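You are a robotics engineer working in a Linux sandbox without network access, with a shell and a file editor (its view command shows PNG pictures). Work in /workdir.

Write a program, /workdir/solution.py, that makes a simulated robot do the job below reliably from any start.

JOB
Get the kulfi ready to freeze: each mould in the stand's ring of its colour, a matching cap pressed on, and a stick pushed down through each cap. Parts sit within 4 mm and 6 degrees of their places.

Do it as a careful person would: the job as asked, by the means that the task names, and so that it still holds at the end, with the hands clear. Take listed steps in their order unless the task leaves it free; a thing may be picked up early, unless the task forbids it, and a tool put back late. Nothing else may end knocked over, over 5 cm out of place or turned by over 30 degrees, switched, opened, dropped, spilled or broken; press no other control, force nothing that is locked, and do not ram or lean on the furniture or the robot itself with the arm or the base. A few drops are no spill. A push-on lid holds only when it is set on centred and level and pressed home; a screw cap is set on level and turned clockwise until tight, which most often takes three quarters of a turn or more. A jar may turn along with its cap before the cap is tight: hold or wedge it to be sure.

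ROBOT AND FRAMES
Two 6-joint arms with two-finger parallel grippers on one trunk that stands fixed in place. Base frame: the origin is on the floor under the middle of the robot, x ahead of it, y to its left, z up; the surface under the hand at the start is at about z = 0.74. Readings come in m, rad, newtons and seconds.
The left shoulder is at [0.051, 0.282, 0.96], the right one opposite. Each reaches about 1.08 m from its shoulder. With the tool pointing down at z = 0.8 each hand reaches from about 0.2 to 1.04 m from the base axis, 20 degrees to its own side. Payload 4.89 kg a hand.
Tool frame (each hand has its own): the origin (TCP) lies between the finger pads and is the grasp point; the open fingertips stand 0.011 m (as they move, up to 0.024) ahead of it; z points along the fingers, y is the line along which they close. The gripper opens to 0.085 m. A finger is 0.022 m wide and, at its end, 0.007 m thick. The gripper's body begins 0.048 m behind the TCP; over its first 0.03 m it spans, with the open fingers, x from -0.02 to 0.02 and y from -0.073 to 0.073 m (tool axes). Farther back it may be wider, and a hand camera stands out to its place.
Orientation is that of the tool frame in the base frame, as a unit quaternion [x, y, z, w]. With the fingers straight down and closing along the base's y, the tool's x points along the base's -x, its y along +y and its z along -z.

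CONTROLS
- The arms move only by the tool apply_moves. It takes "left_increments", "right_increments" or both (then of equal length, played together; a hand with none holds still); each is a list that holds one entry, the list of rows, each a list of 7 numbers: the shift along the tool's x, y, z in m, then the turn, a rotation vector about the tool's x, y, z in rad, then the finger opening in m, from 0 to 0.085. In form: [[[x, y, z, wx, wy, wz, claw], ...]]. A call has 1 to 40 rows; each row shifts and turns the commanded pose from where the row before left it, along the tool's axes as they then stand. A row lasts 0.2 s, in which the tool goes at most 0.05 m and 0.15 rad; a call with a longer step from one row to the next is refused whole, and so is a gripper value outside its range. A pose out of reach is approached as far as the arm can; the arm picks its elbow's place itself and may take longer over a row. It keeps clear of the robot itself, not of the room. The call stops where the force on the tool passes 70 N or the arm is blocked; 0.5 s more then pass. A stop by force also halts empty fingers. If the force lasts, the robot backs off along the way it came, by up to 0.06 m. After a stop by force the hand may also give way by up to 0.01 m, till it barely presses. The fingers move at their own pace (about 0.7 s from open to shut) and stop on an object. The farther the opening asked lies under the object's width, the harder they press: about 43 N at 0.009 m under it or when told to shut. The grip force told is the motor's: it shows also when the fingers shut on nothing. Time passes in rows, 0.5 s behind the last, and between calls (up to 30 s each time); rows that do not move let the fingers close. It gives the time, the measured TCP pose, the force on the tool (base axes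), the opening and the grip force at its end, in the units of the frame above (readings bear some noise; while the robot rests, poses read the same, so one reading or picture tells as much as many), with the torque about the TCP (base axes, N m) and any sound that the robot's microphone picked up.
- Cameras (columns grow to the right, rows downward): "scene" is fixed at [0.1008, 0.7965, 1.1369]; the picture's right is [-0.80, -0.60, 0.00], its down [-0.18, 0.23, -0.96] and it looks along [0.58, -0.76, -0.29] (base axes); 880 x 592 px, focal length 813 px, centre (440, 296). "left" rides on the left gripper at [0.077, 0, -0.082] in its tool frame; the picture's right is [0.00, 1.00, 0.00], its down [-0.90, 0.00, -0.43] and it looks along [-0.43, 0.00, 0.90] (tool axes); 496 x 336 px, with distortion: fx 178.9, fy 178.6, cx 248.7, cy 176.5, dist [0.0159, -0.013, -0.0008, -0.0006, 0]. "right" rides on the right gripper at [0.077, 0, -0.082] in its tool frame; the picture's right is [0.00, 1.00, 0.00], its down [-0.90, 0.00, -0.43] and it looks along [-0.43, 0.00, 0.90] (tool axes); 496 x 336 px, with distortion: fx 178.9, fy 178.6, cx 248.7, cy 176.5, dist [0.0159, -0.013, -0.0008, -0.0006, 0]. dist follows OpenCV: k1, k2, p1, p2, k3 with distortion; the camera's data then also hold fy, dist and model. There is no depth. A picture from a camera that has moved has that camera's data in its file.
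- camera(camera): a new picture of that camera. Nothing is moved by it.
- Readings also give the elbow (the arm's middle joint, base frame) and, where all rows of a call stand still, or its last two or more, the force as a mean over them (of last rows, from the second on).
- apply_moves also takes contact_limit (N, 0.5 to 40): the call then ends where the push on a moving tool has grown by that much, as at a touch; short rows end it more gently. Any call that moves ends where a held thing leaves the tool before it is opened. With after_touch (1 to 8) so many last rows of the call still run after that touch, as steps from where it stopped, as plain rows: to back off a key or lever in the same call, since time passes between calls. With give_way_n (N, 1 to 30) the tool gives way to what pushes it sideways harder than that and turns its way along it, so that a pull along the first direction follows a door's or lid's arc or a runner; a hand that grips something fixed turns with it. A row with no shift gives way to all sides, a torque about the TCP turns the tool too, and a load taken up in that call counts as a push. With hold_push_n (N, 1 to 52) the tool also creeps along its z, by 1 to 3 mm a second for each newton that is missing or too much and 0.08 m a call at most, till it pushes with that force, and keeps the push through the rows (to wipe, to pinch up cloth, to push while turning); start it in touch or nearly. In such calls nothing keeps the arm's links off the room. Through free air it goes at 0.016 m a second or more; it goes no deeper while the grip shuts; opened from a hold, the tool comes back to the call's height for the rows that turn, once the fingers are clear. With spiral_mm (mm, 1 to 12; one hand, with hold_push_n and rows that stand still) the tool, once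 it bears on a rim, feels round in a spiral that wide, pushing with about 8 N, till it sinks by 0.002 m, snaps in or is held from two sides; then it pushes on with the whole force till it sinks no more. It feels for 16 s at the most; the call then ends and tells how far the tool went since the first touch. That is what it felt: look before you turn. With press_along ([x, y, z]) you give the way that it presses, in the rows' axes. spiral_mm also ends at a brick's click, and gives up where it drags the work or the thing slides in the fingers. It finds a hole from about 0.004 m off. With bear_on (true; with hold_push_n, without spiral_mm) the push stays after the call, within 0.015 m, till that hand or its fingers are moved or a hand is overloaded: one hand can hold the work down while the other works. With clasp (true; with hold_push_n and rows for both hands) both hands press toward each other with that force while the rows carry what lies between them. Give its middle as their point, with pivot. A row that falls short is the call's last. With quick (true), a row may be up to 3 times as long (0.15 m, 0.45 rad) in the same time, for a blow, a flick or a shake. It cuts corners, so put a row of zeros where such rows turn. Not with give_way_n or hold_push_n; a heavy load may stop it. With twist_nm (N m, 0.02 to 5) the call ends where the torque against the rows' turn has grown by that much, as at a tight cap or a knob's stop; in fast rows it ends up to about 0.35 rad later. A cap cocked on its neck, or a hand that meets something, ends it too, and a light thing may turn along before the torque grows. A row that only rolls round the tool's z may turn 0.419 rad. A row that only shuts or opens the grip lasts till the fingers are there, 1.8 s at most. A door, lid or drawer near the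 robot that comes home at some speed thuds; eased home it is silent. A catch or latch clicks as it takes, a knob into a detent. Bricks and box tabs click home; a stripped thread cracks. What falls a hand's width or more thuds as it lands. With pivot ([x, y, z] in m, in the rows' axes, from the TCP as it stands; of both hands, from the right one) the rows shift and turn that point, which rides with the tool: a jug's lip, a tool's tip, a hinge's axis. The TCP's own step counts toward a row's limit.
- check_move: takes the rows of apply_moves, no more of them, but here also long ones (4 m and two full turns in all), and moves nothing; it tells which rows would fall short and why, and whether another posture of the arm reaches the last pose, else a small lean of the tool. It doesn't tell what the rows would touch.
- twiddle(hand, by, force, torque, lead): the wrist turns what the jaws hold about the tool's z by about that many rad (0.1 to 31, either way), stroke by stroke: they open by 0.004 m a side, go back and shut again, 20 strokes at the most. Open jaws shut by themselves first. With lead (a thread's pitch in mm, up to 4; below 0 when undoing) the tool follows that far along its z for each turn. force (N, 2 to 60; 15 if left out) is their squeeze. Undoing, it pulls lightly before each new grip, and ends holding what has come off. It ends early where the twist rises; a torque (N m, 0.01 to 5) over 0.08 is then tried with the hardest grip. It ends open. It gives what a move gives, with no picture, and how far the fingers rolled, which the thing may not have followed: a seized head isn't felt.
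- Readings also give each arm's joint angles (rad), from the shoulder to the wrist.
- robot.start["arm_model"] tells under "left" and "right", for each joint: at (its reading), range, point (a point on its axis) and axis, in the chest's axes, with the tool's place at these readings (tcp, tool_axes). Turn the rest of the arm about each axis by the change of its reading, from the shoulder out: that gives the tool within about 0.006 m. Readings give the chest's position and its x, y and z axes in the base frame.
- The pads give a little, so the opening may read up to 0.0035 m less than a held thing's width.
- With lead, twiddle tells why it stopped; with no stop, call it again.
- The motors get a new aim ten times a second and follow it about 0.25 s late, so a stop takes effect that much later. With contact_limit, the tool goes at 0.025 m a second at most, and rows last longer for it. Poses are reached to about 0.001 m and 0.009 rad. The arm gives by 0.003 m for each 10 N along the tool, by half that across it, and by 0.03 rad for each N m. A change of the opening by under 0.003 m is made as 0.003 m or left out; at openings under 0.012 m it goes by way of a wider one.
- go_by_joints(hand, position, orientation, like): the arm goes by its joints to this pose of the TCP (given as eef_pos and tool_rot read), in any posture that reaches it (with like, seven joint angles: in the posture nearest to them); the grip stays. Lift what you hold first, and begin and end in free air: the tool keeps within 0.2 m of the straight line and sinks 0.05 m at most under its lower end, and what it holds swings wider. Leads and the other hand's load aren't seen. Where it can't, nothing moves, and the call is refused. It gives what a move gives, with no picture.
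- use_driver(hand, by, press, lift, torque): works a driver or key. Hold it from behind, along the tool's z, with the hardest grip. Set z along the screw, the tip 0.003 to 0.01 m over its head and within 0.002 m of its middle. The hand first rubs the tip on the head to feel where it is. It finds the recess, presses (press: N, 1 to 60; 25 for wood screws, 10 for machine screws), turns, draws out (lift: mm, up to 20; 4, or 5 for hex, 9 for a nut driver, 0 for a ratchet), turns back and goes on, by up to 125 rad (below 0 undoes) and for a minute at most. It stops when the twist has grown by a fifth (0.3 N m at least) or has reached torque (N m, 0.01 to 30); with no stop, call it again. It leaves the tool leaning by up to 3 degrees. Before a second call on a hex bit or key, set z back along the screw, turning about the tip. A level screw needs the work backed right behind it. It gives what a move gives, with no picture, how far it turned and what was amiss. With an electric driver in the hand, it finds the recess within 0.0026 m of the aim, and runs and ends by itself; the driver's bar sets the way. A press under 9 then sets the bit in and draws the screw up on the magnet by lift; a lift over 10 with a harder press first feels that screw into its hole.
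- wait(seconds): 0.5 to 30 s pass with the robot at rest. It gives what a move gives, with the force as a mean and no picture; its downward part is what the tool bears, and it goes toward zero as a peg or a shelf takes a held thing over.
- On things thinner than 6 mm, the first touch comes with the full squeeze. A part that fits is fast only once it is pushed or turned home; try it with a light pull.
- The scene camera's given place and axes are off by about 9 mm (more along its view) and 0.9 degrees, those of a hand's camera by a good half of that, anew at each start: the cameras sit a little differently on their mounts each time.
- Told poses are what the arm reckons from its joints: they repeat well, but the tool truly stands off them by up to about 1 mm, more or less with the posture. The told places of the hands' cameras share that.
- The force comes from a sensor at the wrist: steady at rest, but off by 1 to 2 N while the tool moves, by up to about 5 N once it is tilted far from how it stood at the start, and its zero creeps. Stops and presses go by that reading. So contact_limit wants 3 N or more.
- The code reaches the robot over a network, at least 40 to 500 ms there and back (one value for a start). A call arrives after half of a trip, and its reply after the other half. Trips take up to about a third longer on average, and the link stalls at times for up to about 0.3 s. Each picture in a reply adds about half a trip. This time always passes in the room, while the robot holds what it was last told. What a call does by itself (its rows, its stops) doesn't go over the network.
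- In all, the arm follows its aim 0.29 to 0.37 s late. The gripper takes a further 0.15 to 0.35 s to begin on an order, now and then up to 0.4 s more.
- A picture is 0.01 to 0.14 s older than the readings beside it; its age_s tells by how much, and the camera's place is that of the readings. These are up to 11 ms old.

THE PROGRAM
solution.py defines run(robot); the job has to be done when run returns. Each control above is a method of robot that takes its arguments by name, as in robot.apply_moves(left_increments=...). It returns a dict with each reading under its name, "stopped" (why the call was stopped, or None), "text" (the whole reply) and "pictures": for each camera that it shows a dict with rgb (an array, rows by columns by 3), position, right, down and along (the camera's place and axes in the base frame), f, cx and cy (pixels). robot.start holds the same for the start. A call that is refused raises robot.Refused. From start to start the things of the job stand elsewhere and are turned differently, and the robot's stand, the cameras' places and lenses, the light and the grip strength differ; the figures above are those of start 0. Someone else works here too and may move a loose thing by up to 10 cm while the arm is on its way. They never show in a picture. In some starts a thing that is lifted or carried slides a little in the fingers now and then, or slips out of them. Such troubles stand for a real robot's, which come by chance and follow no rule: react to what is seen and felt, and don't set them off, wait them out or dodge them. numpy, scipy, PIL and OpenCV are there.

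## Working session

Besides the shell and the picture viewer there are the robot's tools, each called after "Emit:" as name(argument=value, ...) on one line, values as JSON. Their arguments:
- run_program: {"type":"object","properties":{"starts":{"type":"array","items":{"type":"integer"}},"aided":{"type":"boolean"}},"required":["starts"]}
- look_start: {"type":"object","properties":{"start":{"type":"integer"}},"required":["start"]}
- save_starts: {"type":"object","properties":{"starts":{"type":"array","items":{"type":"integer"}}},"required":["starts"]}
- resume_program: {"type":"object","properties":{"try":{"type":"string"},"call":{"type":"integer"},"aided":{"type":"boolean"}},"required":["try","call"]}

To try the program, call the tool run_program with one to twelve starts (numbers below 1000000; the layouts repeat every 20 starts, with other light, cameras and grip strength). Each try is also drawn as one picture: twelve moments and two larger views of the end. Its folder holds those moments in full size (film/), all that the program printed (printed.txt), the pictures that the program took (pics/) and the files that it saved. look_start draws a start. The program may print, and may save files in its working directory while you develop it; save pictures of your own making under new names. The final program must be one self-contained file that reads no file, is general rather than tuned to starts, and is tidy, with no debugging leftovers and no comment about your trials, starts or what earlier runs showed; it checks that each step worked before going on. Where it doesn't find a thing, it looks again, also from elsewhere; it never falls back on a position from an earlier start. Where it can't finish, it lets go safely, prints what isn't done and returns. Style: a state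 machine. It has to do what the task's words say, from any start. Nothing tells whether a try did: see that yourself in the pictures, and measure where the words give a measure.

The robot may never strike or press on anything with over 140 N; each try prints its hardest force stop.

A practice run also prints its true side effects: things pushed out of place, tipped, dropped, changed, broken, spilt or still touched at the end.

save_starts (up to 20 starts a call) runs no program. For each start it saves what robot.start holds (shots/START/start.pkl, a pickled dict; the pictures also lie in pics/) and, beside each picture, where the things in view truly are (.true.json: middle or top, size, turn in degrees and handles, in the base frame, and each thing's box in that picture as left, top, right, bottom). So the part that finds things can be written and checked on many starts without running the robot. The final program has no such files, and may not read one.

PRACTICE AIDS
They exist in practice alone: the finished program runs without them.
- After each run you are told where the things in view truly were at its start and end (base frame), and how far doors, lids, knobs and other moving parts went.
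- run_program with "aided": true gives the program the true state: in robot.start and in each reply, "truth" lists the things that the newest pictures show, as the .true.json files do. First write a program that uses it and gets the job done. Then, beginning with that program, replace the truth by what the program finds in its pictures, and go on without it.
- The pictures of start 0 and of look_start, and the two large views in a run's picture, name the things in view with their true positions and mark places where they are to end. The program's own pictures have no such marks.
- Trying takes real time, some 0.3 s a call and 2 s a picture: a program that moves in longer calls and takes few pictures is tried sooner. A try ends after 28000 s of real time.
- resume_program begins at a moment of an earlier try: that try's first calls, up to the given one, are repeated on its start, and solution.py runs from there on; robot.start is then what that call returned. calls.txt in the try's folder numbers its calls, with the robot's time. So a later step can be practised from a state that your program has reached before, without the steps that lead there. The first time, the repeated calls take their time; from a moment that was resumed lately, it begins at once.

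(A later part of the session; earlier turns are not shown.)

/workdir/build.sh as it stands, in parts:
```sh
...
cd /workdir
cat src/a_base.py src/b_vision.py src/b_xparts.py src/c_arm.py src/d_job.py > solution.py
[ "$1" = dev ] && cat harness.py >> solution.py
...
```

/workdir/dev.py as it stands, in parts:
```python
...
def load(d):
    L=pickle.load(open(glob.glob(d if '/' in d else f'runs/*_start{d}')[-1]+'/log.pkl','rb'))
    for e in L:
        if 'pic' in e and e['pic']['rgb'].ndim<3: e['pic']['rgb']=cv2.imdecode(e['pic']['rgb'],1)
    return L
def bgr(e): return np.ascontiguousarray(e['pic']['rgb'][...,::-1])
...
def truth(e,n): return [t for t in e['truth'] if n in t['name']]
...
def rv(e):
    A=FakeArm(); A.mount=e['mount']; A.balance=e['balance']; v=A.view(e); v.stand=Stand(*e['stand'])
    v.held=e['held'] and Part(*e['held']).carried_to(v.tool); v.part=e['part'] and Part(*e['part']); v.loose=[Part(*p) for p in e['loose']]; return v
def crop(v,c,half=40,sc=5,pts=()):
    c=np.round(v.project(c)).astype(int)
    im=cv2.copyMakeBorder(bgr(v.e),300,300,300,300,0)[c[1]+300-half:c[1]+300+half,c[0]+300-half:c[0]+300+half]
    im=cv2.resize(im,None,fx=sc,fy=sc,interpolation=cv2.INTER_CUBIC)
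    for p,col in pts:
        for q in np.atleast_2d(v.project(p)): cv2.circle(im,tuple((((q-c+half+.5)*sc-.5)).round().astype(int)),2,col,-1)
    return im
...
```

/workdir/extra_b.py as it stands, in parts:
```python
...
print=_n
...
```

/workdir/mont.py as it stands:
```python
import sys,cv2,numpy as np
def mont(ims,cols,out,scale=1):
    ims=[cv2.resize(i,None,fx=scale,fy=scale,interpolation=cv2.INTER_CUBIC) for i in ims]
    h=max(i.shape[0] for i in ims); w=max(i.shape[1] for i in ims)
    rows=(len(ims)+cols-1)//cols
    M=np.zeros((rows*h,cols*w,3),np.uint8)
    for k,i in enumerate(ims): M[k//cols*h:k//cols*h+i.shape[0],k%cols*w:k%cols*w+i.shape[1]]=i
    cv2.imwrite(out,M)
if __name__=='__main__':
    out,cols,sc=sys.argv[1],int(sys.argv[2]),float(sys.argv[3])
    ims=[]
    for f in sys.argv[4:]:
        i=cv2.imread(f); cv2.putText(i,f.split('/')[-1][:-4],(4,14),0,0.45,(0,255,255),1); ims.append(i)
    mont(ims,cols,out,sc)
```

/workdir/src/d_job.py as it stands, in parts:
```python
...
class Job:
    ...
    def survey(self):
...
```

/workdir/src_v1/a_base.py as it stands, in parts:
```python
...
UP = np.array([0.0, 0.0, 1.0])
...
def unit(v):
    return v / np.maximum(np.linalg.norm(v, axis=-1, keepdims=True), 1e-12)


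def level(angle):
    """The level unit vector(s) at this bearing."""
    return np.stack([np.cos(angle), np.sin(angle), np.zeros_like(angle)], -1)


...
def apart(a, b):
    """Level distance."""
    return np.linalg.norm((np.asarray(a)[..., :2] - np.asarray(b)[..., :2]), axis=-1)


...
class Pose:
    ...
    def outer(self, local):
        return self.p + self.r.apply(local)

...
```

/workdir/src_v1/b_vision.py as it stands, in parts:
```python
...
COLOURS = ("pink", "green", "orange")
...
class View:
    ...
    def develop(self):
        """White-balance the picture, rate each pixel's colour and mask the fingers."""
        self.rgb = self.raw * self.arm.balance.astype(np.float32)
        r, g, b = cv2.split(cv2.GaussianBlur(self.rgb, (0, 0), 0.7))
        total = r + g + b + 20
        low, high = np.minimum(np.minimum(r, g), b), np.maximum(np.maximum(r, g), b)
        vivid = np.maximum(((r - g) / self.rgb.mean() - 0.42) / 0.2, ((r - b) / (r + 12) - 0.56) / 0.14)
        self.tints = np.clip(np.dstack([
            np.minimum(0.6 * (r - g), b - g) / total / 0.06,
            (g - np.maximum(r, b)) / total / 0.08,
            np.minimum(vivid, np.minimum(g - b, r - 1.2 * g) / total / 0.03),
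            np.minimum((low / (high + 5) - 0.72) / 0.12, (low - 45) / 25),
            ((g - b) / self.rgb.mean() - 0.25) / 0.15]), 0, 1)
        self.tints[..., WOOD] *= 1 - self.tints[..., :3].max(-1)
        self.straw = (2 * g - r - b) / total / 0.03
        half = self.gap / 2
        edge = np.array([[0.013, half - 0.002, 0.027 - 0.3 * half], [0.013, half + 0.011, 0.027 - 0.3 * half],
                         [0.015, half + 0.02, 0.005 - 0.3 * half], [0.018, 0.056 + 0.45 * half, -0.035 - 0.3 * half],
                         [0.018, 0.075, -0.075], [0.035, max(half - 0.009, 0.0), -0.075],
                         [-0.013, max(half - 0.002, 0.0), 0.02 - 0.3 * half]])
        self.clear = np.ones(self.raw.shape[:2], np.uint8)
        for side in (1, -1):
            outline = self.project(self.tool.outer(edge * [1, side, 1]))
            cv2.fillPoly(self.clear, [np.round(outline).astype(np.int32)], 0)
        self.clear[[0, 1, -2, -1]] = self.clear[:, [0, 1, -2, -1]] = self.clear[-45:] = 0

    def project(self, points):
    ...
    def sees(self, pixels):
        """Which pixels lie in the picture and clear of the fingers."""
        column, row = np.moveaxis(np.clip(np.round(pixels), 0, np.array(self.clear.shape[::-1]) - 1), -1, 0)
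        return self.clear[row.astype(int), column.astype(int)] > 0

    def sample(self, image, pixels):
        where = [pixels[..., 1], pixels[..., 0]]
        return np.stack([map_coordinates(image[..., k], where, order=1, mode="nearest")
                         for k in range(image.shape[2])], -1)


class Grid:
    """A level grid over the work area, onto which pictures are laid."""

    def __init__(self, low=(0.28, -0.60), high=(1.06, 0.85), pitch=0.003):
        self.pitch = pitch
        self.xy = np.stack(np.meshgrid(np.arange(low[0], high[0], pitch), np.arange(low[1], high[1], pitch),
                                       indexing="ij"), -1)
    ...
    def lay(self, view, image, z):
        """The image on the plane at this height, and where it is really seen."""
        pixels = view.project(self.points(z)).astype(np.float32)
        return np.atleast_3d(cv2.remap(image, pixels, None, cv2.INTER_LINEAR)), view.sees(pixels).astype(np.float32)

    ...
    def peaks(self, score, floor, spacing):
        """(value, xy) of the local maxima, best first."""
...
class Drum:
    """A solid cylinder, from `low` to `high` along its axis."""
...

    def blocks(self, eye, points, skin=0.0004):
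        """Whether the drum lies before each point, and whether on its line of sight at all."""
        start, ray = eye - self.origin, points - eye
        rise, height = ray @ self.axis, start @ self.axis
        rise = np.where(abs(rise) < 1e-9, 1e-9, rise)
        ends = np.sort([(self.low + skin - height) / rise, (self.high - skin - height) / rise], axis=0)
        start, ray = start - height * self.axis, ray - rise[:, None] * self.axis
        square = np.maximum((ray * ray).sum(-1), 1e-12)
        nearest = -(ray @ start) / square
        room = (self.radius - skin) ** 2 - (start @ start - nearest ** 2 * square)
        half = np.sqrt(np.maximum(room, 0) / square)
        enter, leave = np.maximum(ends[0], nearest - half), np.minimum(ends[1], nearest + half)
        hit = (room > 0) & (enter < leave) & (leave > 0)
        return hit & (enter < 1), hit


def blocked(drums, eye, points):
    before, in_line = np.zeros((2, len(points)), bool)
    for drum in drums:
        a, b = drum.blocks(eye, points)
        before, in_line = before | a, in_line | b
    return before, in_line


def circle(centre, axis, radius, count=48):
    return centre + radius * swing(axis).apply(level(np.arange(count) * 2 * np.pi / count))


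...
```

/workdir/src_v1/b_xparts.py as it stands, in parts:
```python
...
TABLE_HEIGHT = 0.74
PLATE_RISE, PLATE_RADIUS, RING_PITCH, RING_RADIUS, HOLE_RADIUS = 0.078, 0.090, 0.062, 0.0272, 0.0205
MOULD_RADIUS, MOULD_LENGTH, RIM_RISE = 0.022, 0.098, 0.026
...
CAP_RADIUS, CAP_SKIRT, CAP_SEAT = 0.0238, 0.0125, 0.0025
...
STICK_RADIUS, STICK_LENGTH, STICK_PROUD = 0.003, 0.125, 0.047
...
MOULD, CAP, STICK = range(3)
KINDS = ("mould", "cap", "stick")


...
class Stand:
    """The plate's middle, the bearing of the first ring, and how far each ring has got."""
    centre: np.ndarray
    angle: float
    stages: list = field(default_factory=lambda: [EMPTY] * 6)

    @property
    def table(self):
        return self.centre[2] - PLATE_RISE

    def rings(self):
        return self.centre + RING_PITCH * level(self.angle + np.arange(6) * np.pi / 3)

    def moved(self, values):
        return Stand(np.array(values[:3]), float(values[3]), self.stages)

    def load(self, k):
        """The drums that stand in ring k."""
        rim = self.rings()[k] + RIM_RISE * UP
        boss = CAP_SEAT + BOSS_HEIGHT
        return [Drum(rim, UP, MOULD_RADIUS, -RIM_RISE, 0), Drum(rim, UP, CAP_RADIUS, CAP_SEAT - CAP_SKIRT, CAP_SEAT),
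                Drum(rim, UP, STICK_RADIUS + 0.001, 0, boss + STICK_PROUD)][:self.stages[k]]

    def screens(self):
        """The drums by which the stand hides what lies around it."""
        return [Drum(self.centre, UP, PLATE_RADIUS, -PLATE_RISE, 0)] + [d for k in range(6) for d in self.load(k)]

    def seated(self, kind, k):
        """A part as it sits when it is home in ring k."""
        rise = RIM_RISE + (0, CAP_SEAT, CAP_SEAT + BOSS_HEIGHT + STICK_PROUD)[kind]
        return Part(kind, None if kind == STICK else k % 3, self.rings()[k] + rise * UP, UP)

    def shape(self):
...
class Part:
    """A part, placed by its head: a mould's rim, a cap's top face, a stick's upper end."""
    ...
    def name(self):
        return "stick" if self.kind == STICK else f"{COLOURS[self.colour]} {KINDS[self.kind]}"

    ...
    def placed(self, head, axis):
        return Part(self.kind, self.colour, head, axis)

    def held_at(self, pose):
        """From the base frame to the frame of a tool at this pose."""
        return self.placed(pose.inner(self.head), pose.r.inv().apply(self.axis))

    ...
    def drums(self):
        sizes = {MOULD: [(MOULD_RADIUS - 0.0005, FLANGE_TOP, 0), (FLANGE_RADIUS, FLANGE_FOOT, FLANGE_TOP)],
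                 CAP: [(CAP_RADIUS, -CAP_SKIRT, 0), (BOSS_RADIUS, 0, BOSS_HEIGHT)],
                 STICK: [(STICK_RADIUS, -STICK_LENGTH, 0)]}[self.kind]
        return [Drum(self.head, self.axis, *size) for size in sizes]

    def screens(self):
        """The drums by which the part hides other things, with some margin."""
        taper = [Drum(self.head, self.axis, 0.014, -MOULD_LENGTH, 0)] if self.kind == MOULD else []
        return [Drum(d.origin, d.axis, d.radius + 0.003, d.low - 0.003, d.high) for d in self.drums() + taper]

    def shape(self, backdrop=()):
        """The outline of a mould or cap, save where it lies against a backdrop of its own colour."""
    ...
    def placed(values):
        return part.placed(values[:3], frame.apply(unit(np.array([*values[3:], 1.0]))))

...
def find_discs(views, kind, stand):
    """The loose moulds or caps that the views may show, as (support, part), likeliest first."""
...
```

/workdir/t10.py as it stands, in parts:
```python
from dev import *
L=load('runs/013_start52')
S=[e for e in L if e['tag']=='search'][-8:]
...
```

View /workdir/pics/m.png

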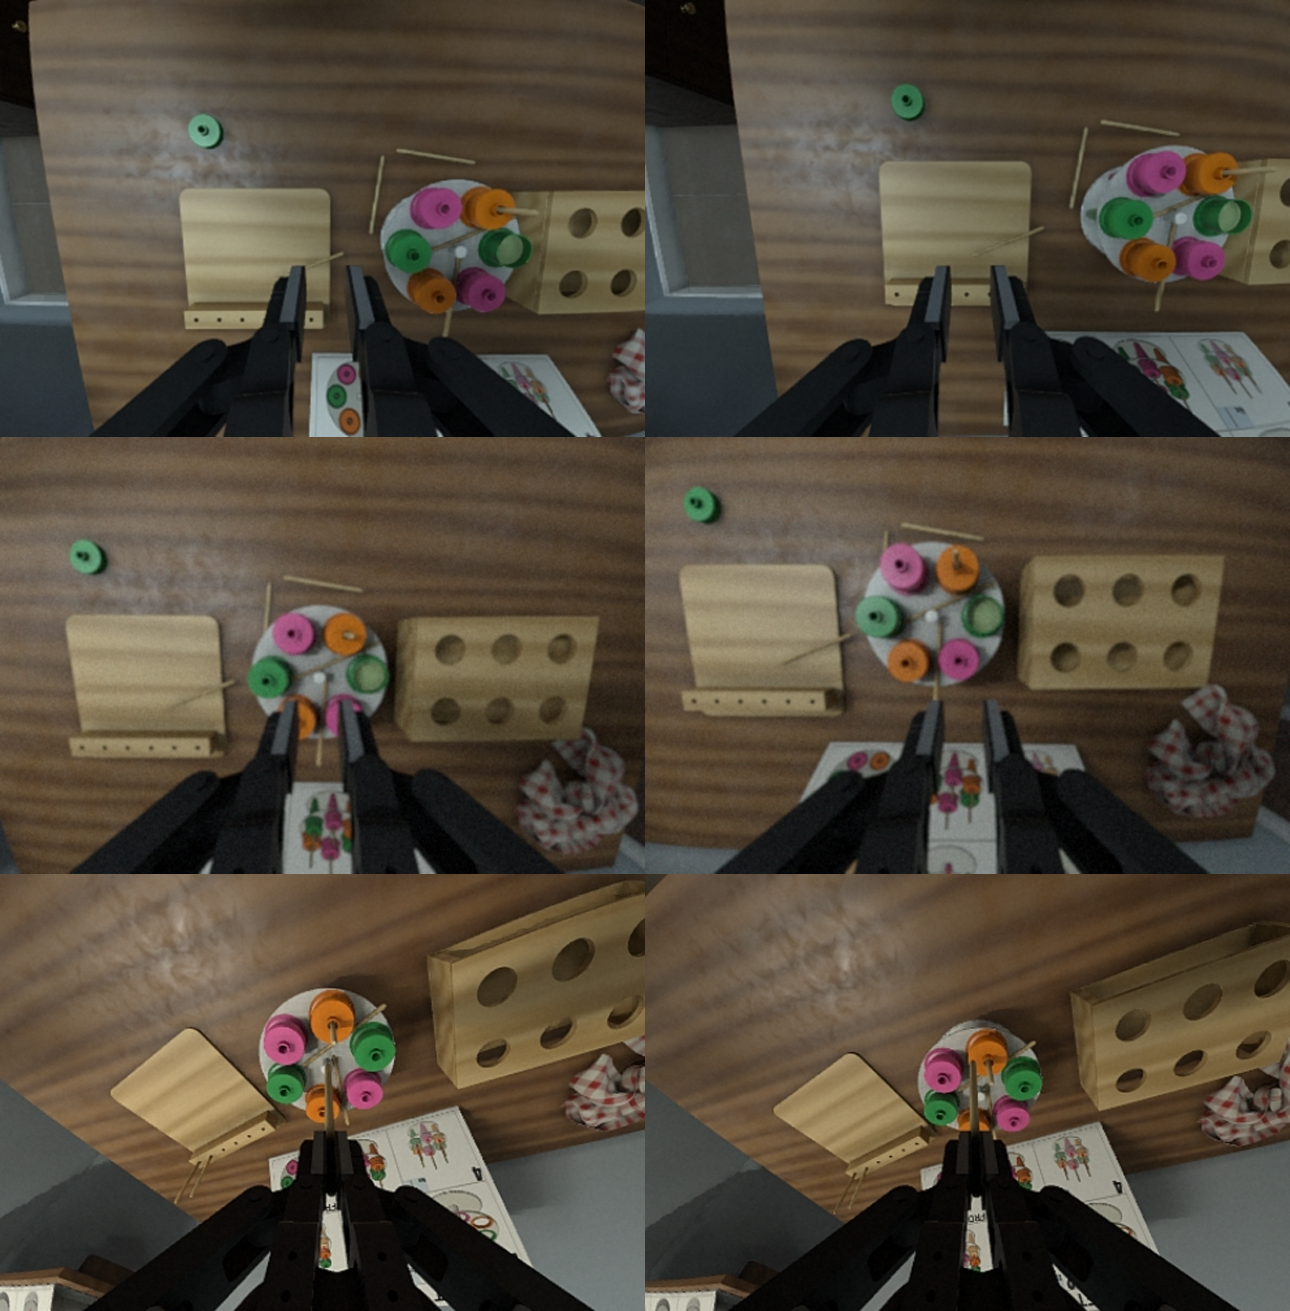

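```bash
cd /workdir && cat >> dev.py <<'E'
def surveys(d,tags=('survey',)):
    """groups of consecutive survey(+search) views"""
    L=load(d); out=[]; cur=[]
    for e in L:
        if e['tag'] in tags: cur.append(e)
        elif cur: out.append(cur); cur=[]
    if cur: out.append(cur)
    return out
def alltruth(es,n):
    T=[]
    for e in es:
        for t in truth(e,n):
            if not any(t['name']==u['name'] and np.linalg.norm(np.subtract(t['centre'],u['centre']))<0.004 for u in T): T.append(t)
    return T
E
cat > t11.py <<'E'
from dev import *
for d in sorted(glob.glob('runs/012_*')):
    for i,S in enumerate(surveys(d)):
        V=[rv(e) for e in S[:8]]; st=V[0].stand; kind=min(st.stages)
        if kind>0 or i==0: continue
        T=alltruth(S,'kulfi mould'); T=[t for t in T if apart(t['centre'],st.rings()).min()>0.005 or t['tilt']>5]
        if all(t['tilt']<5 for t in T): continue
        F=find_discs(V,0,st); s=''
        for sup,p in F:
            t=min(T,key=lambda t:apart(t['centre'],p.head)); ok=apart(t['centre'],p.head)<0.004 and t['tilt']<3
            s+=' %s%s%.2f'%('' if ok else '*',p.name[0],sup)
        print(d[-2:],i,'tilts',[t['tilt'] for t in T],s)
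E
time python3 t11.py
```

```text
41 2 tilts [0, 0, 0, 0, 0, 135]  g0.64 p0.61 g0.57 o0.55 o0.53
41 3 tilts [0, 0, 0, 0, 0, 135]  g0.65 o0.60 g0.58 p0.58 o0.46
41 4 tilts [0, 0, 0, 135]  p0.59 g0.57 g0.54
41 5 tilts [0, 0, 0, 135]  g0.57 g0.56 p0.56
41 6 tilts [0, 0, 78, 135]  g0.69 p0.53
41 7 tilts [0, 0, 78, 135]  p0.63 g0.57
41 8 tilts [0, 78, 135]  g0.69
41 9 tilts [0, 78, 135]  g0.57
41 10 tilts [0, 78, 135]  g0.57
42 3 tilts [78, 0, 78]  g0.47
42 4 tilts [78, 78] 
42 5 tilts [78, 78] 
42 6 tilts [78, 78] 
42 7 tilts [78, 78] 
43 3 tilts [0, 15, 0]  o0.58
43 4 tilts [0, 15]  o0.67
43 5 tilts [0, 15]  o0.67
43 6 tilts [0, 15]  o0.74
43 7 tilts [0, 15]  o0.65
44 1 tilts [0, 0, 0, 0, 78]  p0.52 g0.51 g0.50 o0.45
44 2 tilts [0, 81, 78, 78]  g0.56
44 3 tilts [96, 81, 78, 78] 
44 4 tilts [96, 81, 78, 78] 
44 5 tilts [96, 81, 78, 78] 
44 6 tilts [96, 81, 78, 78] 
46 1 tilts [0, 0, 180, 0, 0]  p0.59 o0.58 g0.53 o0.51
46 2 tilts [0, 0, 180, 78, 0]  o0.62 g0.60 p0.54
46 3 tilts [0, 180, 78, 0]  g0.60
46 4 tilts [78, 180, 78, 78] 
46 5 tilts [78, 180, 78, 78] 
46 6 tilts [78, 180, 78, 78] 
46 7 tilts [78, 180, 78, 78] 
real	1m8.262s
user	1m8.090s
sys	0m0.365s
```

```bash
cd /workdir && cat > t12.py <<'E'
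from dev import *
ims=[]
for d in sorted(glob.glob('runs/013_*')):
    G=surveys(d,('survey','search')); print(d,[ (len(S),sum(t['tilt']>8 for t in alltruth(S,'stick'))) for S in G])
for d,pos in (('runs/013_start52',[0.768,-0.01,0.751]),('runs/013_start47',[0.607,0.064,0.751]),('runs/011_start25',[0.69,-0.021,0.751])):
    L=load(d); n=0
    for e in L[::-1]:
        if any(np.linalg.norm(np.subtract(t['centre'],pos))<0.01 for t in truth(e,'stick')):
            v=rv(e); px=v.project(np.array(pos))
            if v.sees(px) and n<8: ims.append(crop(v,np.array(pos),50,3)); cv2.putText(ims[-1],e['tag'],(4,14),0,0.45,(0,255,255),1); n+=1
    ims+=[ims[-1]*0]*(-n%4)
mont(ims,4,'pics/m.png')
E
python3 t12.py
```

```text
runs/013_start47 [(8, 0), (8, 0), (8, 0)]
runs/013_start48 [(8, 0), (8, 0), (8, 0), (16, 2)]
runs/013_start49 [(8, 0), (8, 0), (16, 0), (16, 0)]
runs/013_start50 [(8, 0), (8, 0), (8, 0)]
runs/013_start52 [(8, 0), (8, 0), (8, 0), (16, 0), (16, 1), (16, 3), (16, 5), (16, 5)]
runs/013_start54 [(8, 0), (8, 0), (8, 0), (16, 0), (16, 1), (16, 2)]
```

View /workdir/pics/m.png

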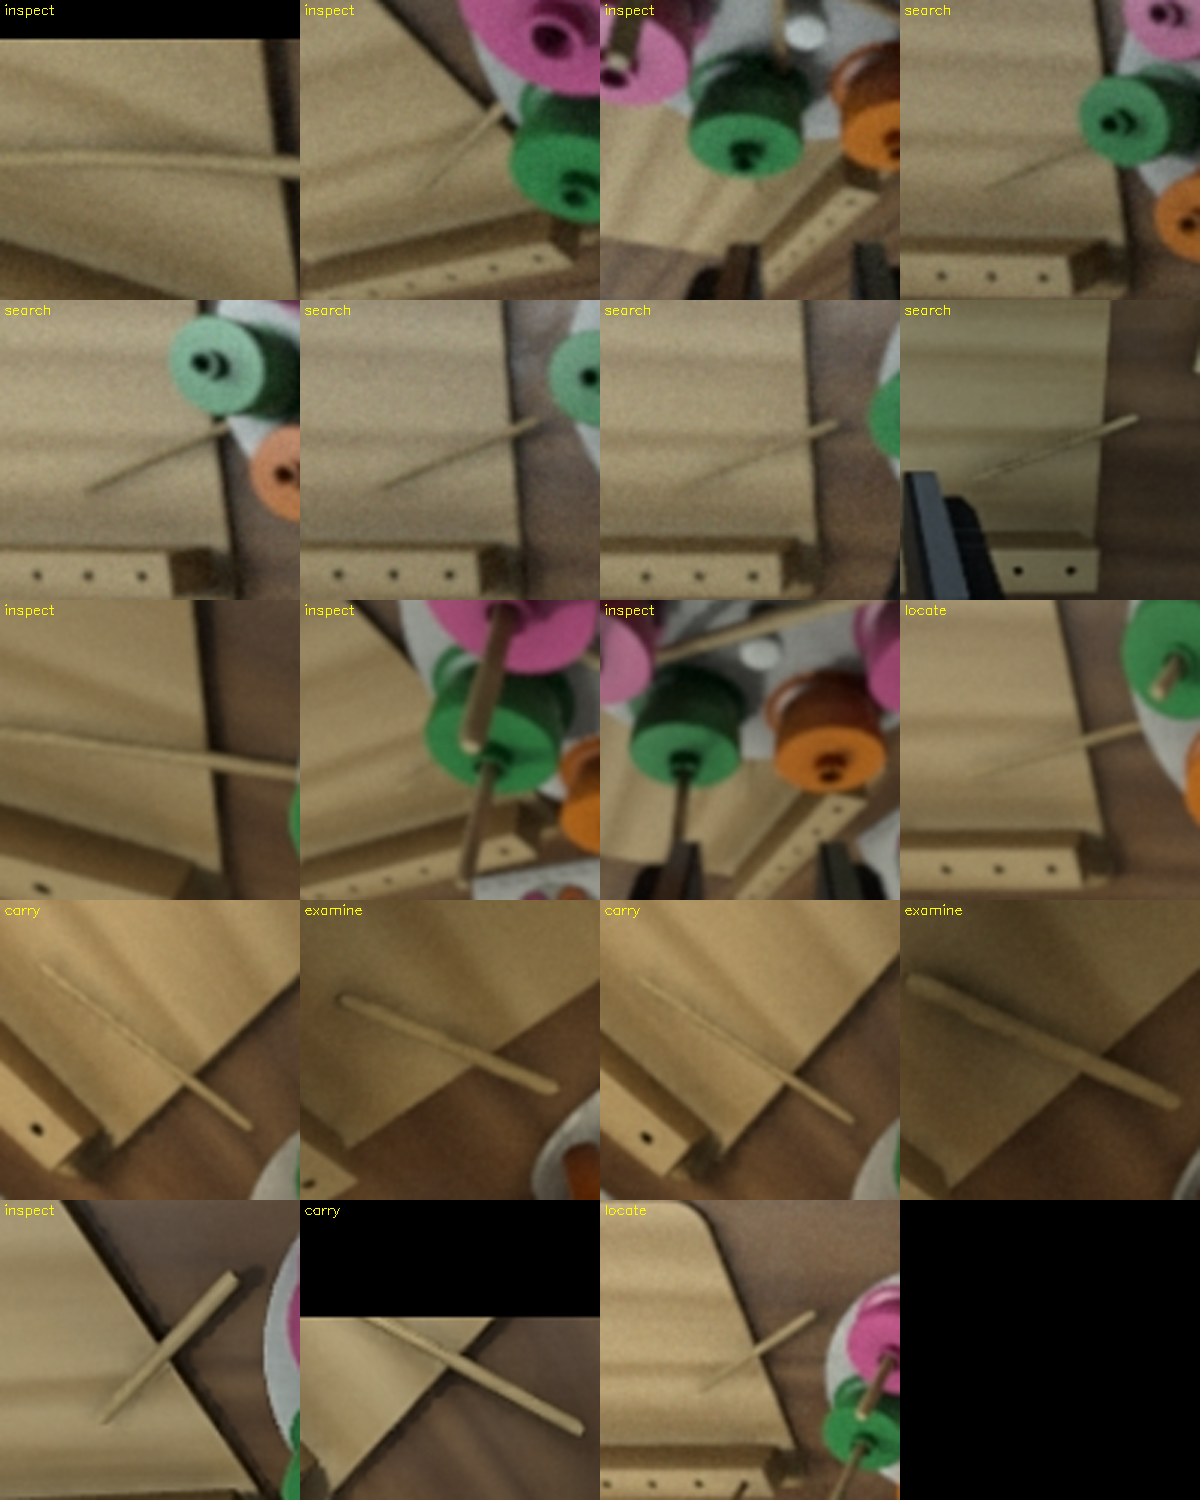

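```bash
cd /workdir && cat > t13.py <<'E'
from dev import *
import time
def prep(v):
    v.shade=np.log(cv2.GaussianBlur(v.rgb,(0,0),0.6)+15)
def marks(v,c,a,along):
    P=c[:,None]+along[:,None]*a[:,None]; px=v.project(P)
    d=unit(px[:,-1]-px[:,0])[:,None]; w=STICK_RADIUS*v.focal[0]/np.linalg.norm(P-v.place,axis=-1,keepdims=True)+2
    side=w*d[...,::-1]*[1,-1]
    l,m,r=(cv2.remap(v.shade,(px+k*side).astype(np.float32),None,cv2.INTER_LINEAR).reshape(len(c),-1,4,3).mean(2) for k in(-1,0,1))
    seen=(v.sees(px)&~blocked(v.stand.screens(),v.place,P.reshape(-1,3))[0].reshape(P.shape[:2])).reshape(len(c),-1,4).all(2)
    return l,m,r,seen
if __name__=='__main__':
  rng=np.random.default_rng(0); rows=[]
  for d in ['runs/013_start48','runs/013_start52','runs/013_start54']:
    S=surveys(d,('survey','search'))[-1]; V=[rv(e) for e in S]; [prep(v) for v in V]
    for t in alltruth(S,'stick'):
        A=unit(rng.normal(size=(3000,3))*[1,1,0.02]) if t['tilt']>85 else unit(UP+rng.normal(size=(300,3))*0.03); C=t['centre']+rng.normal(size=A.shape)*0.001
        al=np.linspace(-0.06,0.06,32); tot=0
        for v in V:
            l,m,r,s=marks(v,C,A,al); tot=tot+(np.sqrt(((m-l)*(m-r)).mean(-1).clip(0)).clip(0,.2)*s).sum(1)
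        b=tot.argmax(); M=[];R=[]
        for v in V:
            l,m,r,s=marks(v,C[b:b+1],A[b:b+1],al); M+=list((m-np.log(v.rgb.mean()+15))[s]); R+=list(np.sqrt(((m-l)*(m-r)).mean(-1).clip(0))[s])
        M=np.array(M); q=lambda x:np.percentile(x,[10,50,90]).round(2)
        print(d[-2:],t['centre'],t['tilt'],len(M),'ridge',q(R),'g',q(M[:,1]),'r-g',q(M[:,0]-M[:,1]),'g-b',q(M[:,1]-M[:,2]))
    v=V[-1]
    for n,p in (('table',v.stand.centre+[-0.15,0,-0.078]),):
        m=v.sample(v.shade,v.project(p+rng.normal(size=(200,3))*[.01,.03,0]))-np.log(v.rgb.mean()+15); print(n,'g',q(m[:,1]),'r-g',q(m[:,0]-m[:,1]),'g-b',q(m[:,1]-m[:,2]))
E
time python3 t13.py
```

```text
48 [0.569, 0.257, 0.838] 0 16 ridge [0.   0.2  0.44] g [-0.24  0.11  0.36] r-g [0.14 0.24 0.36] g-b [0.28 0.36 0.52]
48 [0.765, 0.012, 0.811] 0 91 ridge [0.   0.19 0.49] g [-0.15  0.11  0.37] r-g [0.14 0.18 0.22] g-b [0.24 0.31 0.39]
48 [0.667, 0.127, 0.793] 33 84 ridge [0.   0.03 0.5 ] g [-0.31  0.12  0.49] r-g [0.12 0.16 0.26] g-b [0.15 0.25 0.31]
48 [0.763, -0.06, 0.81] 0 78 ridge [0.   0.14 0.4 ] g [-0.07  0.09  0.39] r-g [0.15 0.18 0.22] g-b [0.26 0.31 0.38]
48 [0.59, 0.106, 0.743] 90 83 ridge [0.32 0.52 0.64] g [0.2  0.35 0.44] r-g [0.12 0.13 0.15] g-b [0.18 0.21 0.23]
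48 [0.76, -0.132, 0.81] 0 74 ridge [0.   0.14 0.33] g [-0.17  0.01  0.36] r-g [0.15 0.21 0.26] g-b [0.27 0.34 0.41]
table g [0.27 0.36 0.46] r-g [0.11 0.13 0.14] g-b [0.06 0.08 0.11]
52 [0.706, 0.207, 0.821] 90 78 ridge [0.   0.11 0.27] g [-0.44  0.04  0.42] r-g [0.04 0.1  0.14] g-b [0.11 0.19 0.26]
52 [0.594, 0.194, 0.743] 90 88 ridge [0.08 0.32 0.51] g [0.15 0.32 0.52] r-g [0.11 0.13 0.15] g-b [0.15 0.22 0.24]
52 [0.791, 0.19, 0.821] 90 68 ridge [0.   0.19 0.37] g [-0.36  0.1   0.43] r-g [0.08 0.15 0.35] g-b [0.01 0.14 0.25]
52 [0.654, 0.103, 0.743] 90 76 ridge [0.22 0.55 0.71] g [0.2  0.38 0.46] r-g [0.12 0.13 0.14] g-b [0.15 0.2  0.21]
52 [0.67, 0.22, 0.838] 1 21 ridge [0.   0.   0.37] g [-0.18  0.18  0.32] r-g [0.14 0.28 0.41] g-b [0.14 0.3  0.53]
52 [0.768, -0.01, 0.751] 90 108 ridge [0.   0.02 0.19] g [-0.18  0.31  0.47] r-g [0.13 0.15 0.17] g-b [0.21 0.27 0.3 ]
table g [0.24 0.39 0.49] r-g [0.1  0.12 0.14] g-b [0.05 0.07 0.12]
54 [0.668, 0.164, 0.821] 90 74 ridge [0.   0.29 0.58] g [-0.39  0.08  0.35] r-g [0.07 0.16 0.23] g-b [0.14 0.24 0.29]
54 [0.558, 0.187, 0.839] 1 23 ridge [0.   0.26 0.4 ] g [-0.11  0.12  0.39] r-g [0.15 0.23 0.48] g-b [-0.11  0.31  0.71]
54 [0.586, 0.189, 0.821] 90 79 ridge [0.   0.13 0.32] g [-0.29  0.13  0.31] r-g [0.08 0.12 0.18] g-b [0.17 0.24 0.29]
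54 [0.745, -0.113, 0.81] 0 97 ridge [0.   0.17 0.46] g [-0.1   0.12  0.4 ] r-g [0.14 0.18 0.23] g-b [0.25 0.32 0.44]
54 [0.753, -0.148, 0.81] 0 94 ridge [0.   0.14 0.38] g [-0.17  0.07  0.39] r-g [0.15 0.18 0.23] g-b [0.26 0.32 0.39]
54 [0.76, -0.185, 0.811] 2 96 ridge [0.   0.15 0.39] g [-0.25 -0.04  0.32] r-g [0.15 0.22 0.27] g-b [0.29 0.36 0.43]
table g [0.22 0.33 0.41] r-g [0.11 0.13 0.14] g-b [0.07 0.09 0.11]
real	0m24.502s
user	0m24.083s
sys	0m0.596s
```

```bash
cd /workdir && cat > t14.py <<'E'
from dev import *
L=load('runs/012_start46'); S=[e for e in L if e['tag']=='survey'][-8:]
ims=[]
for e in S:
    v=rv(e); c=v.stand.centre
    if e['cam']=='right' and len(ims)<2 and v.sees(v.project(c)) and apart(v.place,c)>0.17:
        pts=[(circle(c-0.078*UP,UP,0.07,40),(255,255,0)),(circle(c-0.070*UP,UP,0.07,40),(0,255,255))]
        ims.append(crop(v,c-0.04*UP,60,5,pts))
L=load('runs/012_start44'); S=[e for e in L if e['tag']=='survey'][-8:]
v=[rv(e) for e in S if e['cam']=='left'][3]
ims.append(crop(v,np.array([0.534,0.495,0.835]),60,5))
L=load('runs/013_start48'); S=[e for e in L if e['tag']=='search'][-8:]
G=Grid((0.15,-0.6),(1.05,0.9),0.0025); tot=0;w=0
for e in S:
    v=rv(e); im,s=G.lay(v,bgr(e),0.74); s=s/(0.01+apart(G.xy,v.place))**4; tot=tot+im*s[...,None]; w=w+s[...,None]
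im=(tot/np.maximum(w,1e-9)*1.5).clip(0,255).astype(np.uint8)
for x in np.arange(0.2,1.05,0.1): cv2.putText(im,'%.1f-'%x,(0,int((x-0.15)/0.0025)+4),0,0.4,(0,255,255),1)
for y in np.arange(-0.5,0.9,0.1): cv2.putText(im,'|%.1f'%y,(int((y+0.6)/0.0025)-2,355),0,0.35,(0,255,255),1)
ims.append(im)
mont(ims,2,'pics/m.png')
E
python3 t14.py
```

```text
(no output)
```

View /workdir/pics/m.png

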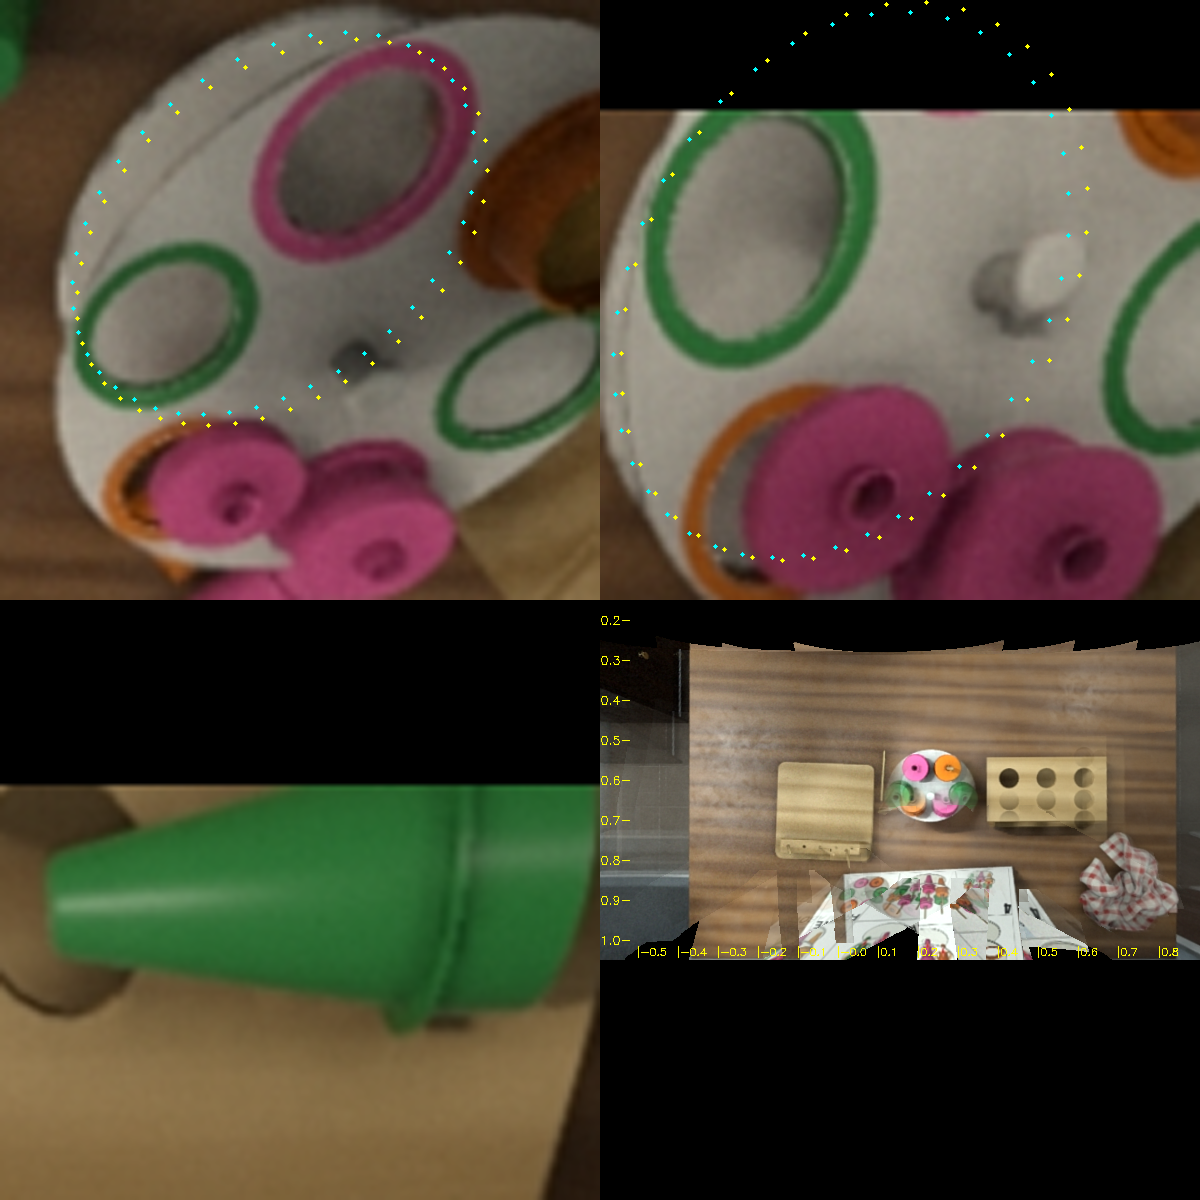

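```bash
cd /workdir && python3 - <<'E'
p='src/b_vision.py'; s=open(p).read()
s=s.replace('''    def sample(self, image, pixels):
        where = [pixels[..., 1], pixels[..., 0]]
        return np.stack([map_coordinates(image[..., k], where, order=1, mode="nearest")
                         for k in range(image.shape[2])], -1)
''','''    def sample(self, image, pixels):
        where = [pixels[..., 1], pixels[..., 0]]
        return np.stack([map_coordinates(image[..., k], where, order=1, mode="nearest")
                         for k in range(image.shape[2])], -1)

    def cover(self, drums):
        """For each pixel, the top of the tallest drum that it shows, or zero."""
        tops = np.zeros(self.clear.shape, np.float32)
        for rims in sorted((drum.rims() for drum in drums), key=lambda rims: rims[:, 2].max()):
            cv2.fillConvexPoly(tops, cv2.convexHull(np.round(self.project(rims)).astype(np.int32)), rims[:, 2].max())
        return tops
''')
s=s.replace('''    def blocks(self, eye''','''    def rims(self):
        return np.concatenate([circle(self.origin + h * self.axis, self.axis, self.radius, 24) for h in (self.low, self.high)])

    def grown(self, margin):
        return Drum(self.origin, self.axis, self.radius + margin, self.low - margin, self.high)

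    def blocks(self, eye''')
s=s.replace("""        self.straw = (2 * g - r - b) / total / 0.03
""","""        self.straw = (2 * g - r - b) / total / 0.03
        self.shade = np.log((cv2.merge([r, g, b]) + 15) / (self.rgb.mean() + 15))
""")
open(p,'w').write(s)
p='src/b_xparts.py'; s=open(p).read()
s=s.replace('''    def seated(self, kind, k):''','''    def frame(self):
        """The drums that make up the stand itself."""
        return [Drum(self.centre, UP, PLATE_RADIUS, -0.004, 0), Drum(self.centre, UP, 0.01, -PLATE_RISE, 0.023),
                Drum(self.centre, UP, BASE_RADIUS, -PLATE_RISE, 0.005 - PLATE_RISE)]

    def parts(self):
        return [self.seated(kind, k) for k, stage in enumerate(self.stages) for kind in range(stage)]

    def seated(self, kind, k):''')
s=s.replace('''    def screens(self):
        """The drums by which the part hides other things, with some margin."""
        taper = [Drum(self.head, self.axis, 0.014, -MOULD_LENGTH, 0)] if self.kind == MOULD else []
        return [Drum(d.origin, d.axis, d.radius + 0.003, d.low - 0.003, d.high) for d in self.drums() + taper]
''','''    def solids(self):
        """Drums that hold all of the part."""
        steps = [(0.020, -0.05, -0.026), (0.016, -0.074, -0.05), (0.012, -MOULD_LENGTH, -0.074)] * (self.kind == MOULD)
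        return self.drums() + [Drum(self.head, self.axis, *step) for step in steps]

    def screens(self):
        """The drums by which the part hides other things, with some margin."""
        return [drum.grown(0.003) for drum in self.solids()]
''')
s=s.replace("""    @property
    def foot(self):
        return self.head - (MOULD_LENGTH, CAP_SKIRT, STICK_LENGTH)[self.kind] * self.axis
""","""    @property
    def foot(self):
        return self.head - LENGTHS[self.kind] * self.axis

    @property
    def middle(self):
        return (self.head + self.foot) / 2
""")
s=s.replace("""    def held_at(self, pose):""","""    def reversed(self):
        return self.placed(self.foot, -self.axis)

    def held_at(self, pose):""")
s=s.replace('''KINDS = ("mould", "cap", "stick")
''','''KINDS, LENGTHS = ("mould", "cap", "stick"), (MOULD_LENGTH, CAP_SKIRT, STICK_LENGTH)
''')
s=s.replace("PLATE_RISE, PLATE_RADIUS, RING_PITCH, RING_RADIUS, HOLE_RADIUS = 0.078, 0.090, 0.062, 0.0272, 0.0205","PLATE_RISE, PLATE_RADIUS, BASE_RADIUS = 0.078, 0.090, 0.076\nRING_PITCH, RING_RADIUS, HOLE_RADIUS = 0.062, 0.0272, 0.0205")
open(p,'w').write(s)
E
cat > src/b_ystrays.py <<'E'


# ------------------------------------------------------------------ parts that have fallen

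PROFILES = {MOULD: ((0.049, 0.022), (0.024, 0.0235), (-0.049, 0.008)), CAP: ((0.0063, CAP_RADIUS), (-0.0063, CAP_RADIUS))}


def evolve(rate, middles, axes, shift, turn, rounds=16, brood=120):
    """The best (rating, middle, axis) bred from these poses, with steps that shrink from `shift` and `turn`."""
    dice = np.random.default_rng(0)
    for scale in np.geomspace(1, 0.06, rounds):
        best = np.argsort(-rate(middles, axes))[:brood // 8]
        parents = np.concatenate([best, dice.choice(best, brood)])
        noise = dice.normal(size=(2, len(parents), 3)) * scale * (np.arange(len(parents)) >= len(best))[:, None]
        middles, axes = middles[parents] + shift * noise[0], unit(axes[parents] + turn * noise[1])
    return float(rate(middles[:1], axes[:1])[0]), middles[0], axes[0]


def directions(count):
    """Unit vectors spread evenly over the sphere."""
    height = np.linspace(-1, 1, count)
    return level(2.39996 * np.arange(count)) * np.sqrt(1 - height ** 2)[:, None] + np.outer(height, UP)


class Hunt:
    """A search of some views for one kind of part, lying any way, among things that are known."""

    def __init__(self, views, kind, colour, table, parts, fittings):
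        self.views, self.kind, self.colour, self.table = views, kind, colour, table
        solids = [drum.grown(0.001) for drum in fittings + [d for part in parts for d in part.solids()]]
        self.tops = [np.where(view.clear, view.cover(solids), np.float32(9)) for view in views]

    def visible(self, index, pixels, heights):
        return cv2.remap(self.tops[index], pixels, None, cv2.INTER_NEAREST, borderValue=9) < heights + 0.002

    def volume(self, grid, heights):
        """The mean of the views' clues at each cell and height."""
        total, count = np.zeros((2, len(heights), *grid.xy.shape[:2]), np.float32)
        for index, view in enumerate(self.views):
            clues = self.clues(index)
            for layer, z in enumerate(heights):
                pixels = view.project(grid.points(z)).astype(np.float32)
                seen = self.visible(index, pixels, z)
                total[layer] += seen * cv2.remap(clues, pixels, None, cv2.INTER_LINEAR)
                count[layer] += seen
        return total / (count + 1.5)

    def part(self, middle, axis):
        return Part(self.kind, self.colour, middle + axis * LENGTHS[self.kind] / 2, axis)


class DiscHunt(Hunt):
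    """Finds a mould or a cap by how well its silhouette fills the patches of its colour."""

    def __init__(self, views, kind, colour, stand, parts, fittings):
        super().__init__(views, kind, colour, stand.table, parts, fittings)
        alike = [drum for part in parts if part.colour == colour for drum in part.screens()]
        alike += [Drum(ring, UP, RING_RADIUS + 0.002, -0.004, 0) for ring in stand.rings()[colour::3]]
        self.tints = [np.clip(2 * view.tints[..., colour], 0, 1) for view in views]
        self.fresh = [tint * (view.cover(alike) == 0) * view.clear for view, tint in zip(views, self.tints)]

    def clues(self, index):
        return cv2.GaussianBlur(self.fresh[index], (0, 0), 3)

    def rate(self, gains, middles, axes):
        across = unit(np.cross(axes, [0.48, 0.64, 0.6]))
        turns = level(np.arange(14) * np.pi / 7)
        spokes = turns[:, :1] * across[:, None] + turns[:, 1:2] * np.cross(axes, across)[:, None]
        points = np.concatenate([(middles + h * axes)[:, None] + r * spokes for h, r in PROFILES[self.kind]], 1)
        rating, weight = np.zeros(len(axes)), 1e-9
        for view, (gain, corner, worth) in gains.items():
            for k, pixels in enumerate(np.round((view.project(points) - corner) * 8).astype(np.int32)):
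                inside = cv2.fillConvexPoly(np.zeros(gain.shape, np.uint8), cv2.convexHull(pixels), 1, shift=3)
                rating[k] += cv2.mean(gain, inside)[0] * cv2.countNonZero(inside)
            weight += worth
        return rating / weight - 20 * (self.table - 0.002 - points[..., 2].min(1)).clip(0)

    def fit(self, middle, axis=None):
        """(rating, part) near this point; a rating of one means a full match."""
        gains, (length, area) = {}, ((0.085, 0.0027), (0.05, 0.0018))[self.kind]
        for index, view in enumerate(self.views):
            scale, pixel = view.focal[0] / ((middle - view.place) @ view.axes[:, 2]), view.project(middle)
            if view.sees(pixel):
                corner = np.maximum(pixel - 1.3 * length * scale, 0).astype(int)
                window = tuple(slice(low, int(mid + 1.3 * length * scale)) for low, mid in zip(corner[::-1], pixel[::-1]))
                open_to_view = self.tops[index][window] < middle[2] + 0.01
                gain = (self.fresh[index][window] - (1 - self.tints[index][window]) * open_to_view) / (area * scale ** 2)
                gains[view] = gain.astype(np.float32), corner, 1.0
        axes = directions(200) if axis is None else np.tile(axis, (20, 1))
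        rating, *pose = evolve(lambda *poses: self.rate(gains, *poses), np.tile(middle, (len(axes), 1)), axes,
                               0.2 * LENGTHS[self.kind] + 0.003 if axis is None else 0.004, 0.35 if axis is None else 0.12)
        return rating, self.part(*pose)

    def find(self, grid):
        heights = self.table + np.arange(0.012, 0.125, 0.008)
        volume = self.volume(grid, heights)
        seeds = grid.peaks(volume.max(0), 0.25, 0.04)[:4]
        fits = [self.fit(np.array([*xy, heights[volume[:, apart(grid.xy, xy) == 0].argmax()]])) for _, xy in seeds]
        return max(fits, key=lambda fit: fit[0], default=(0.0, None))
E
cat > t15.py <<'E'
from dev import *
import time
def known(V,kind):
    st=V[0].stand; loose=[]
    for k in range(kind,STICK):
        found=[p for _,p in find_discs(V,k,st)]
        for c in range(3): loose+=[p for p in found if p.colour==c][:sum(s<=k for s in st.stages[c::3])]
    return loose
ims=[]
for d,i in (('41',6),('42',4),('43',4),('44',3),('46',4)):
    S=surveys('runs/012_start'+d)[i]; V=[rv(e) for e in S[:8]]; st=V[0].stand
    T=[t for t in alltruth(S,'kulfi mould') if t['tilt']>5]; print(d,[(t['name'][0],t['centre'],t['tilt']) for t in T])
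    loose=known(V,0); G=Grid(st.centre[:2]-[0.33,0.5],st.centre[:2]+[0.25,0.5],0.005)
    for c in range(3):
        for rep in range(3):
            t0=time.time(); H=DiscHunt(V,MOULD,c,st,st.parts()+loose,st.frame()); r,p=H.find(G)
            if p is None: break
            t=min(T,key=lambda t:np.linalg.norm(t['centre']-p.middle))
            print('  ',COLOURS[c],'%.2f'%r,p.middle,'tilt %.0f'%np.degrees(p.tilt),'err',((p.middle-t['centre'])*1000).round(1),t['tilt'],'%.1fs'%(time.time()-t0))
            if r<0.15: break
            loose.append(p)
E
time python3 t15.py
```

```text
41 [('g', [0.606, 0.331, 0.757], 78), ('p', [0.745, 0.151, 0.79], 135)]
   pink 1.53 [0.745  0.1514 0.788 ] tilt 136 err [ 0.   0.4 -2. ] 135 1.4s
   pink -0.09 [0.7449 0.1504 0.7874] tilt 134 err [-0.1 -0.6 -2.6] 135 1.2s
   green 0.15 [0.622  0.3033 0.7898] tilt 76 err [ 16.  -27.7  32.8] 78 1.2s
   orange 0.07 [0.484  0.0975 0.7587] tilt 81 err [-122.  -233.5    1.7] 78 1.1s
42 [('g', [0.629, 0.507, 0.835], 78), ('p', [0.654, 0.765, 0.757], 78)]
   pink 0.69 [0.6516 0.7218 0.7762] tilt 112 err [ -2.4 -43.2  19.2] 78 1.1s
   pink 0.00 [0.9957 0.4059 0.8508] tilt 112 err [ 366.7 -101.1   15.8] 78 1.2s
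   green 1.28 [0.6287 0.5075 0.8346] tilt 77 err [-0.3  0.5 -0.4] 78 1.2s
   green 0.00 [0.9019 0.453  0.8802] tilt 98 err [272.9 -54.   45.2] 78 1.2s
   orange 0.00 [0.964  0.2407 0.8661] tilt 122 err [ 335.  -266.3   31.1] 78 1.1s
43 [('g', [0.559, 0.268, 0.789], 15)]
   pink 0.00 [0.9462 0.0276 0.8584] tilt 81 err [ 387.2 -240.4   69.4] 15 1.2s
   green 0.70 [0.5622 0.265  0.7878] tilt 8 err [ 3.2 -3.  -1.2] 15 1.3s
   green 0.00 [0.8935 0.2852 0.8787] tilt 50 err [334.5  17.2  89.7] 15 1.2s
   orange 0.00 [0.9334 0.0447 0.8549] tilt 108 err [ 374.4 -223.3   65.9] 15 0.6s
44 [('g', [0.534, 0.495, 0.835], 96), ('p', [0.528, 0.18, 0.833], 81), ('g', [0.752, 0.293, 0.757], 78), ('o', [0.361, 0.24, 0.757], 78)]
   pink 0.33 [0.5285 0.1784 0.8306] tilt 83 err [ 0.5 -1.6 -2.4] 81 1.0s
   pink 0.00 [0.8679 0.2633 0.9024] tilt 125 err [115.9 -29.7 145.4] 78 1.0s
   green 0.98 [0.7515 0.2921 0.7559] tilt 78 err [-0.5 -0.9 -1.1] 78 0.9s
   green 1.01 [0.531  0.4942 0.8338] tilt 96 err [-3.  -0.8 -1.2] 96 0.8s
   green 0.02 [0.8377 0.0196 0.794 ] tilt 162 err [  85.7 -273.4   37. ] 78 0.9s
   orange 0.00 [1.0119 0.139  0.8605] tilt 94 err [ 259.9 -154.   103.5] 78 0.8s
46 [('g', [0.607, 0.216, 0.757], 78), ('g', [0.459, 0.009, 0.789], 180), ('o', [0.636, 0.157, 0.757], 78), ('p', [0.707, 0.183, 0.757], 78)]
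   pink 0.77 [0.7046 0.1838 0.7576] tilt 77 err [-2.4  0.8  0.6] 78 0.9s
   pink 0.00 [0.863  0.1432 0.7971] tilt 124 err [156.  -39.8  40.1] 78 0.6s
   green 0.60 [0.4662 0.0316 0.7696] tilt 101 err [  7.2  22.6 -19.4] 180 0.9s
   green 0.57 [0.6096 0.2163 0.7575] tilt 79 err [2.6 0.3 0.5] 78 0.9s
   green 0.04 [ 0.8428 -0.0316  0.7811] tilt 118 err [ 135.8 -214.6   24.1] 78 0.8s
   orange 0.49 [0.6344 0.1566 0.7623] tilt 85 err [-1.6 -0.4  5.3] 78 1.0s
   orange 0.00 [0.8632 0.1197 0.8835] tilt 111 err [156.2 -63.3 126.5] 78 0.5s
real	0m50.247s
user	0m49.179s
sys	0m1.269s
```

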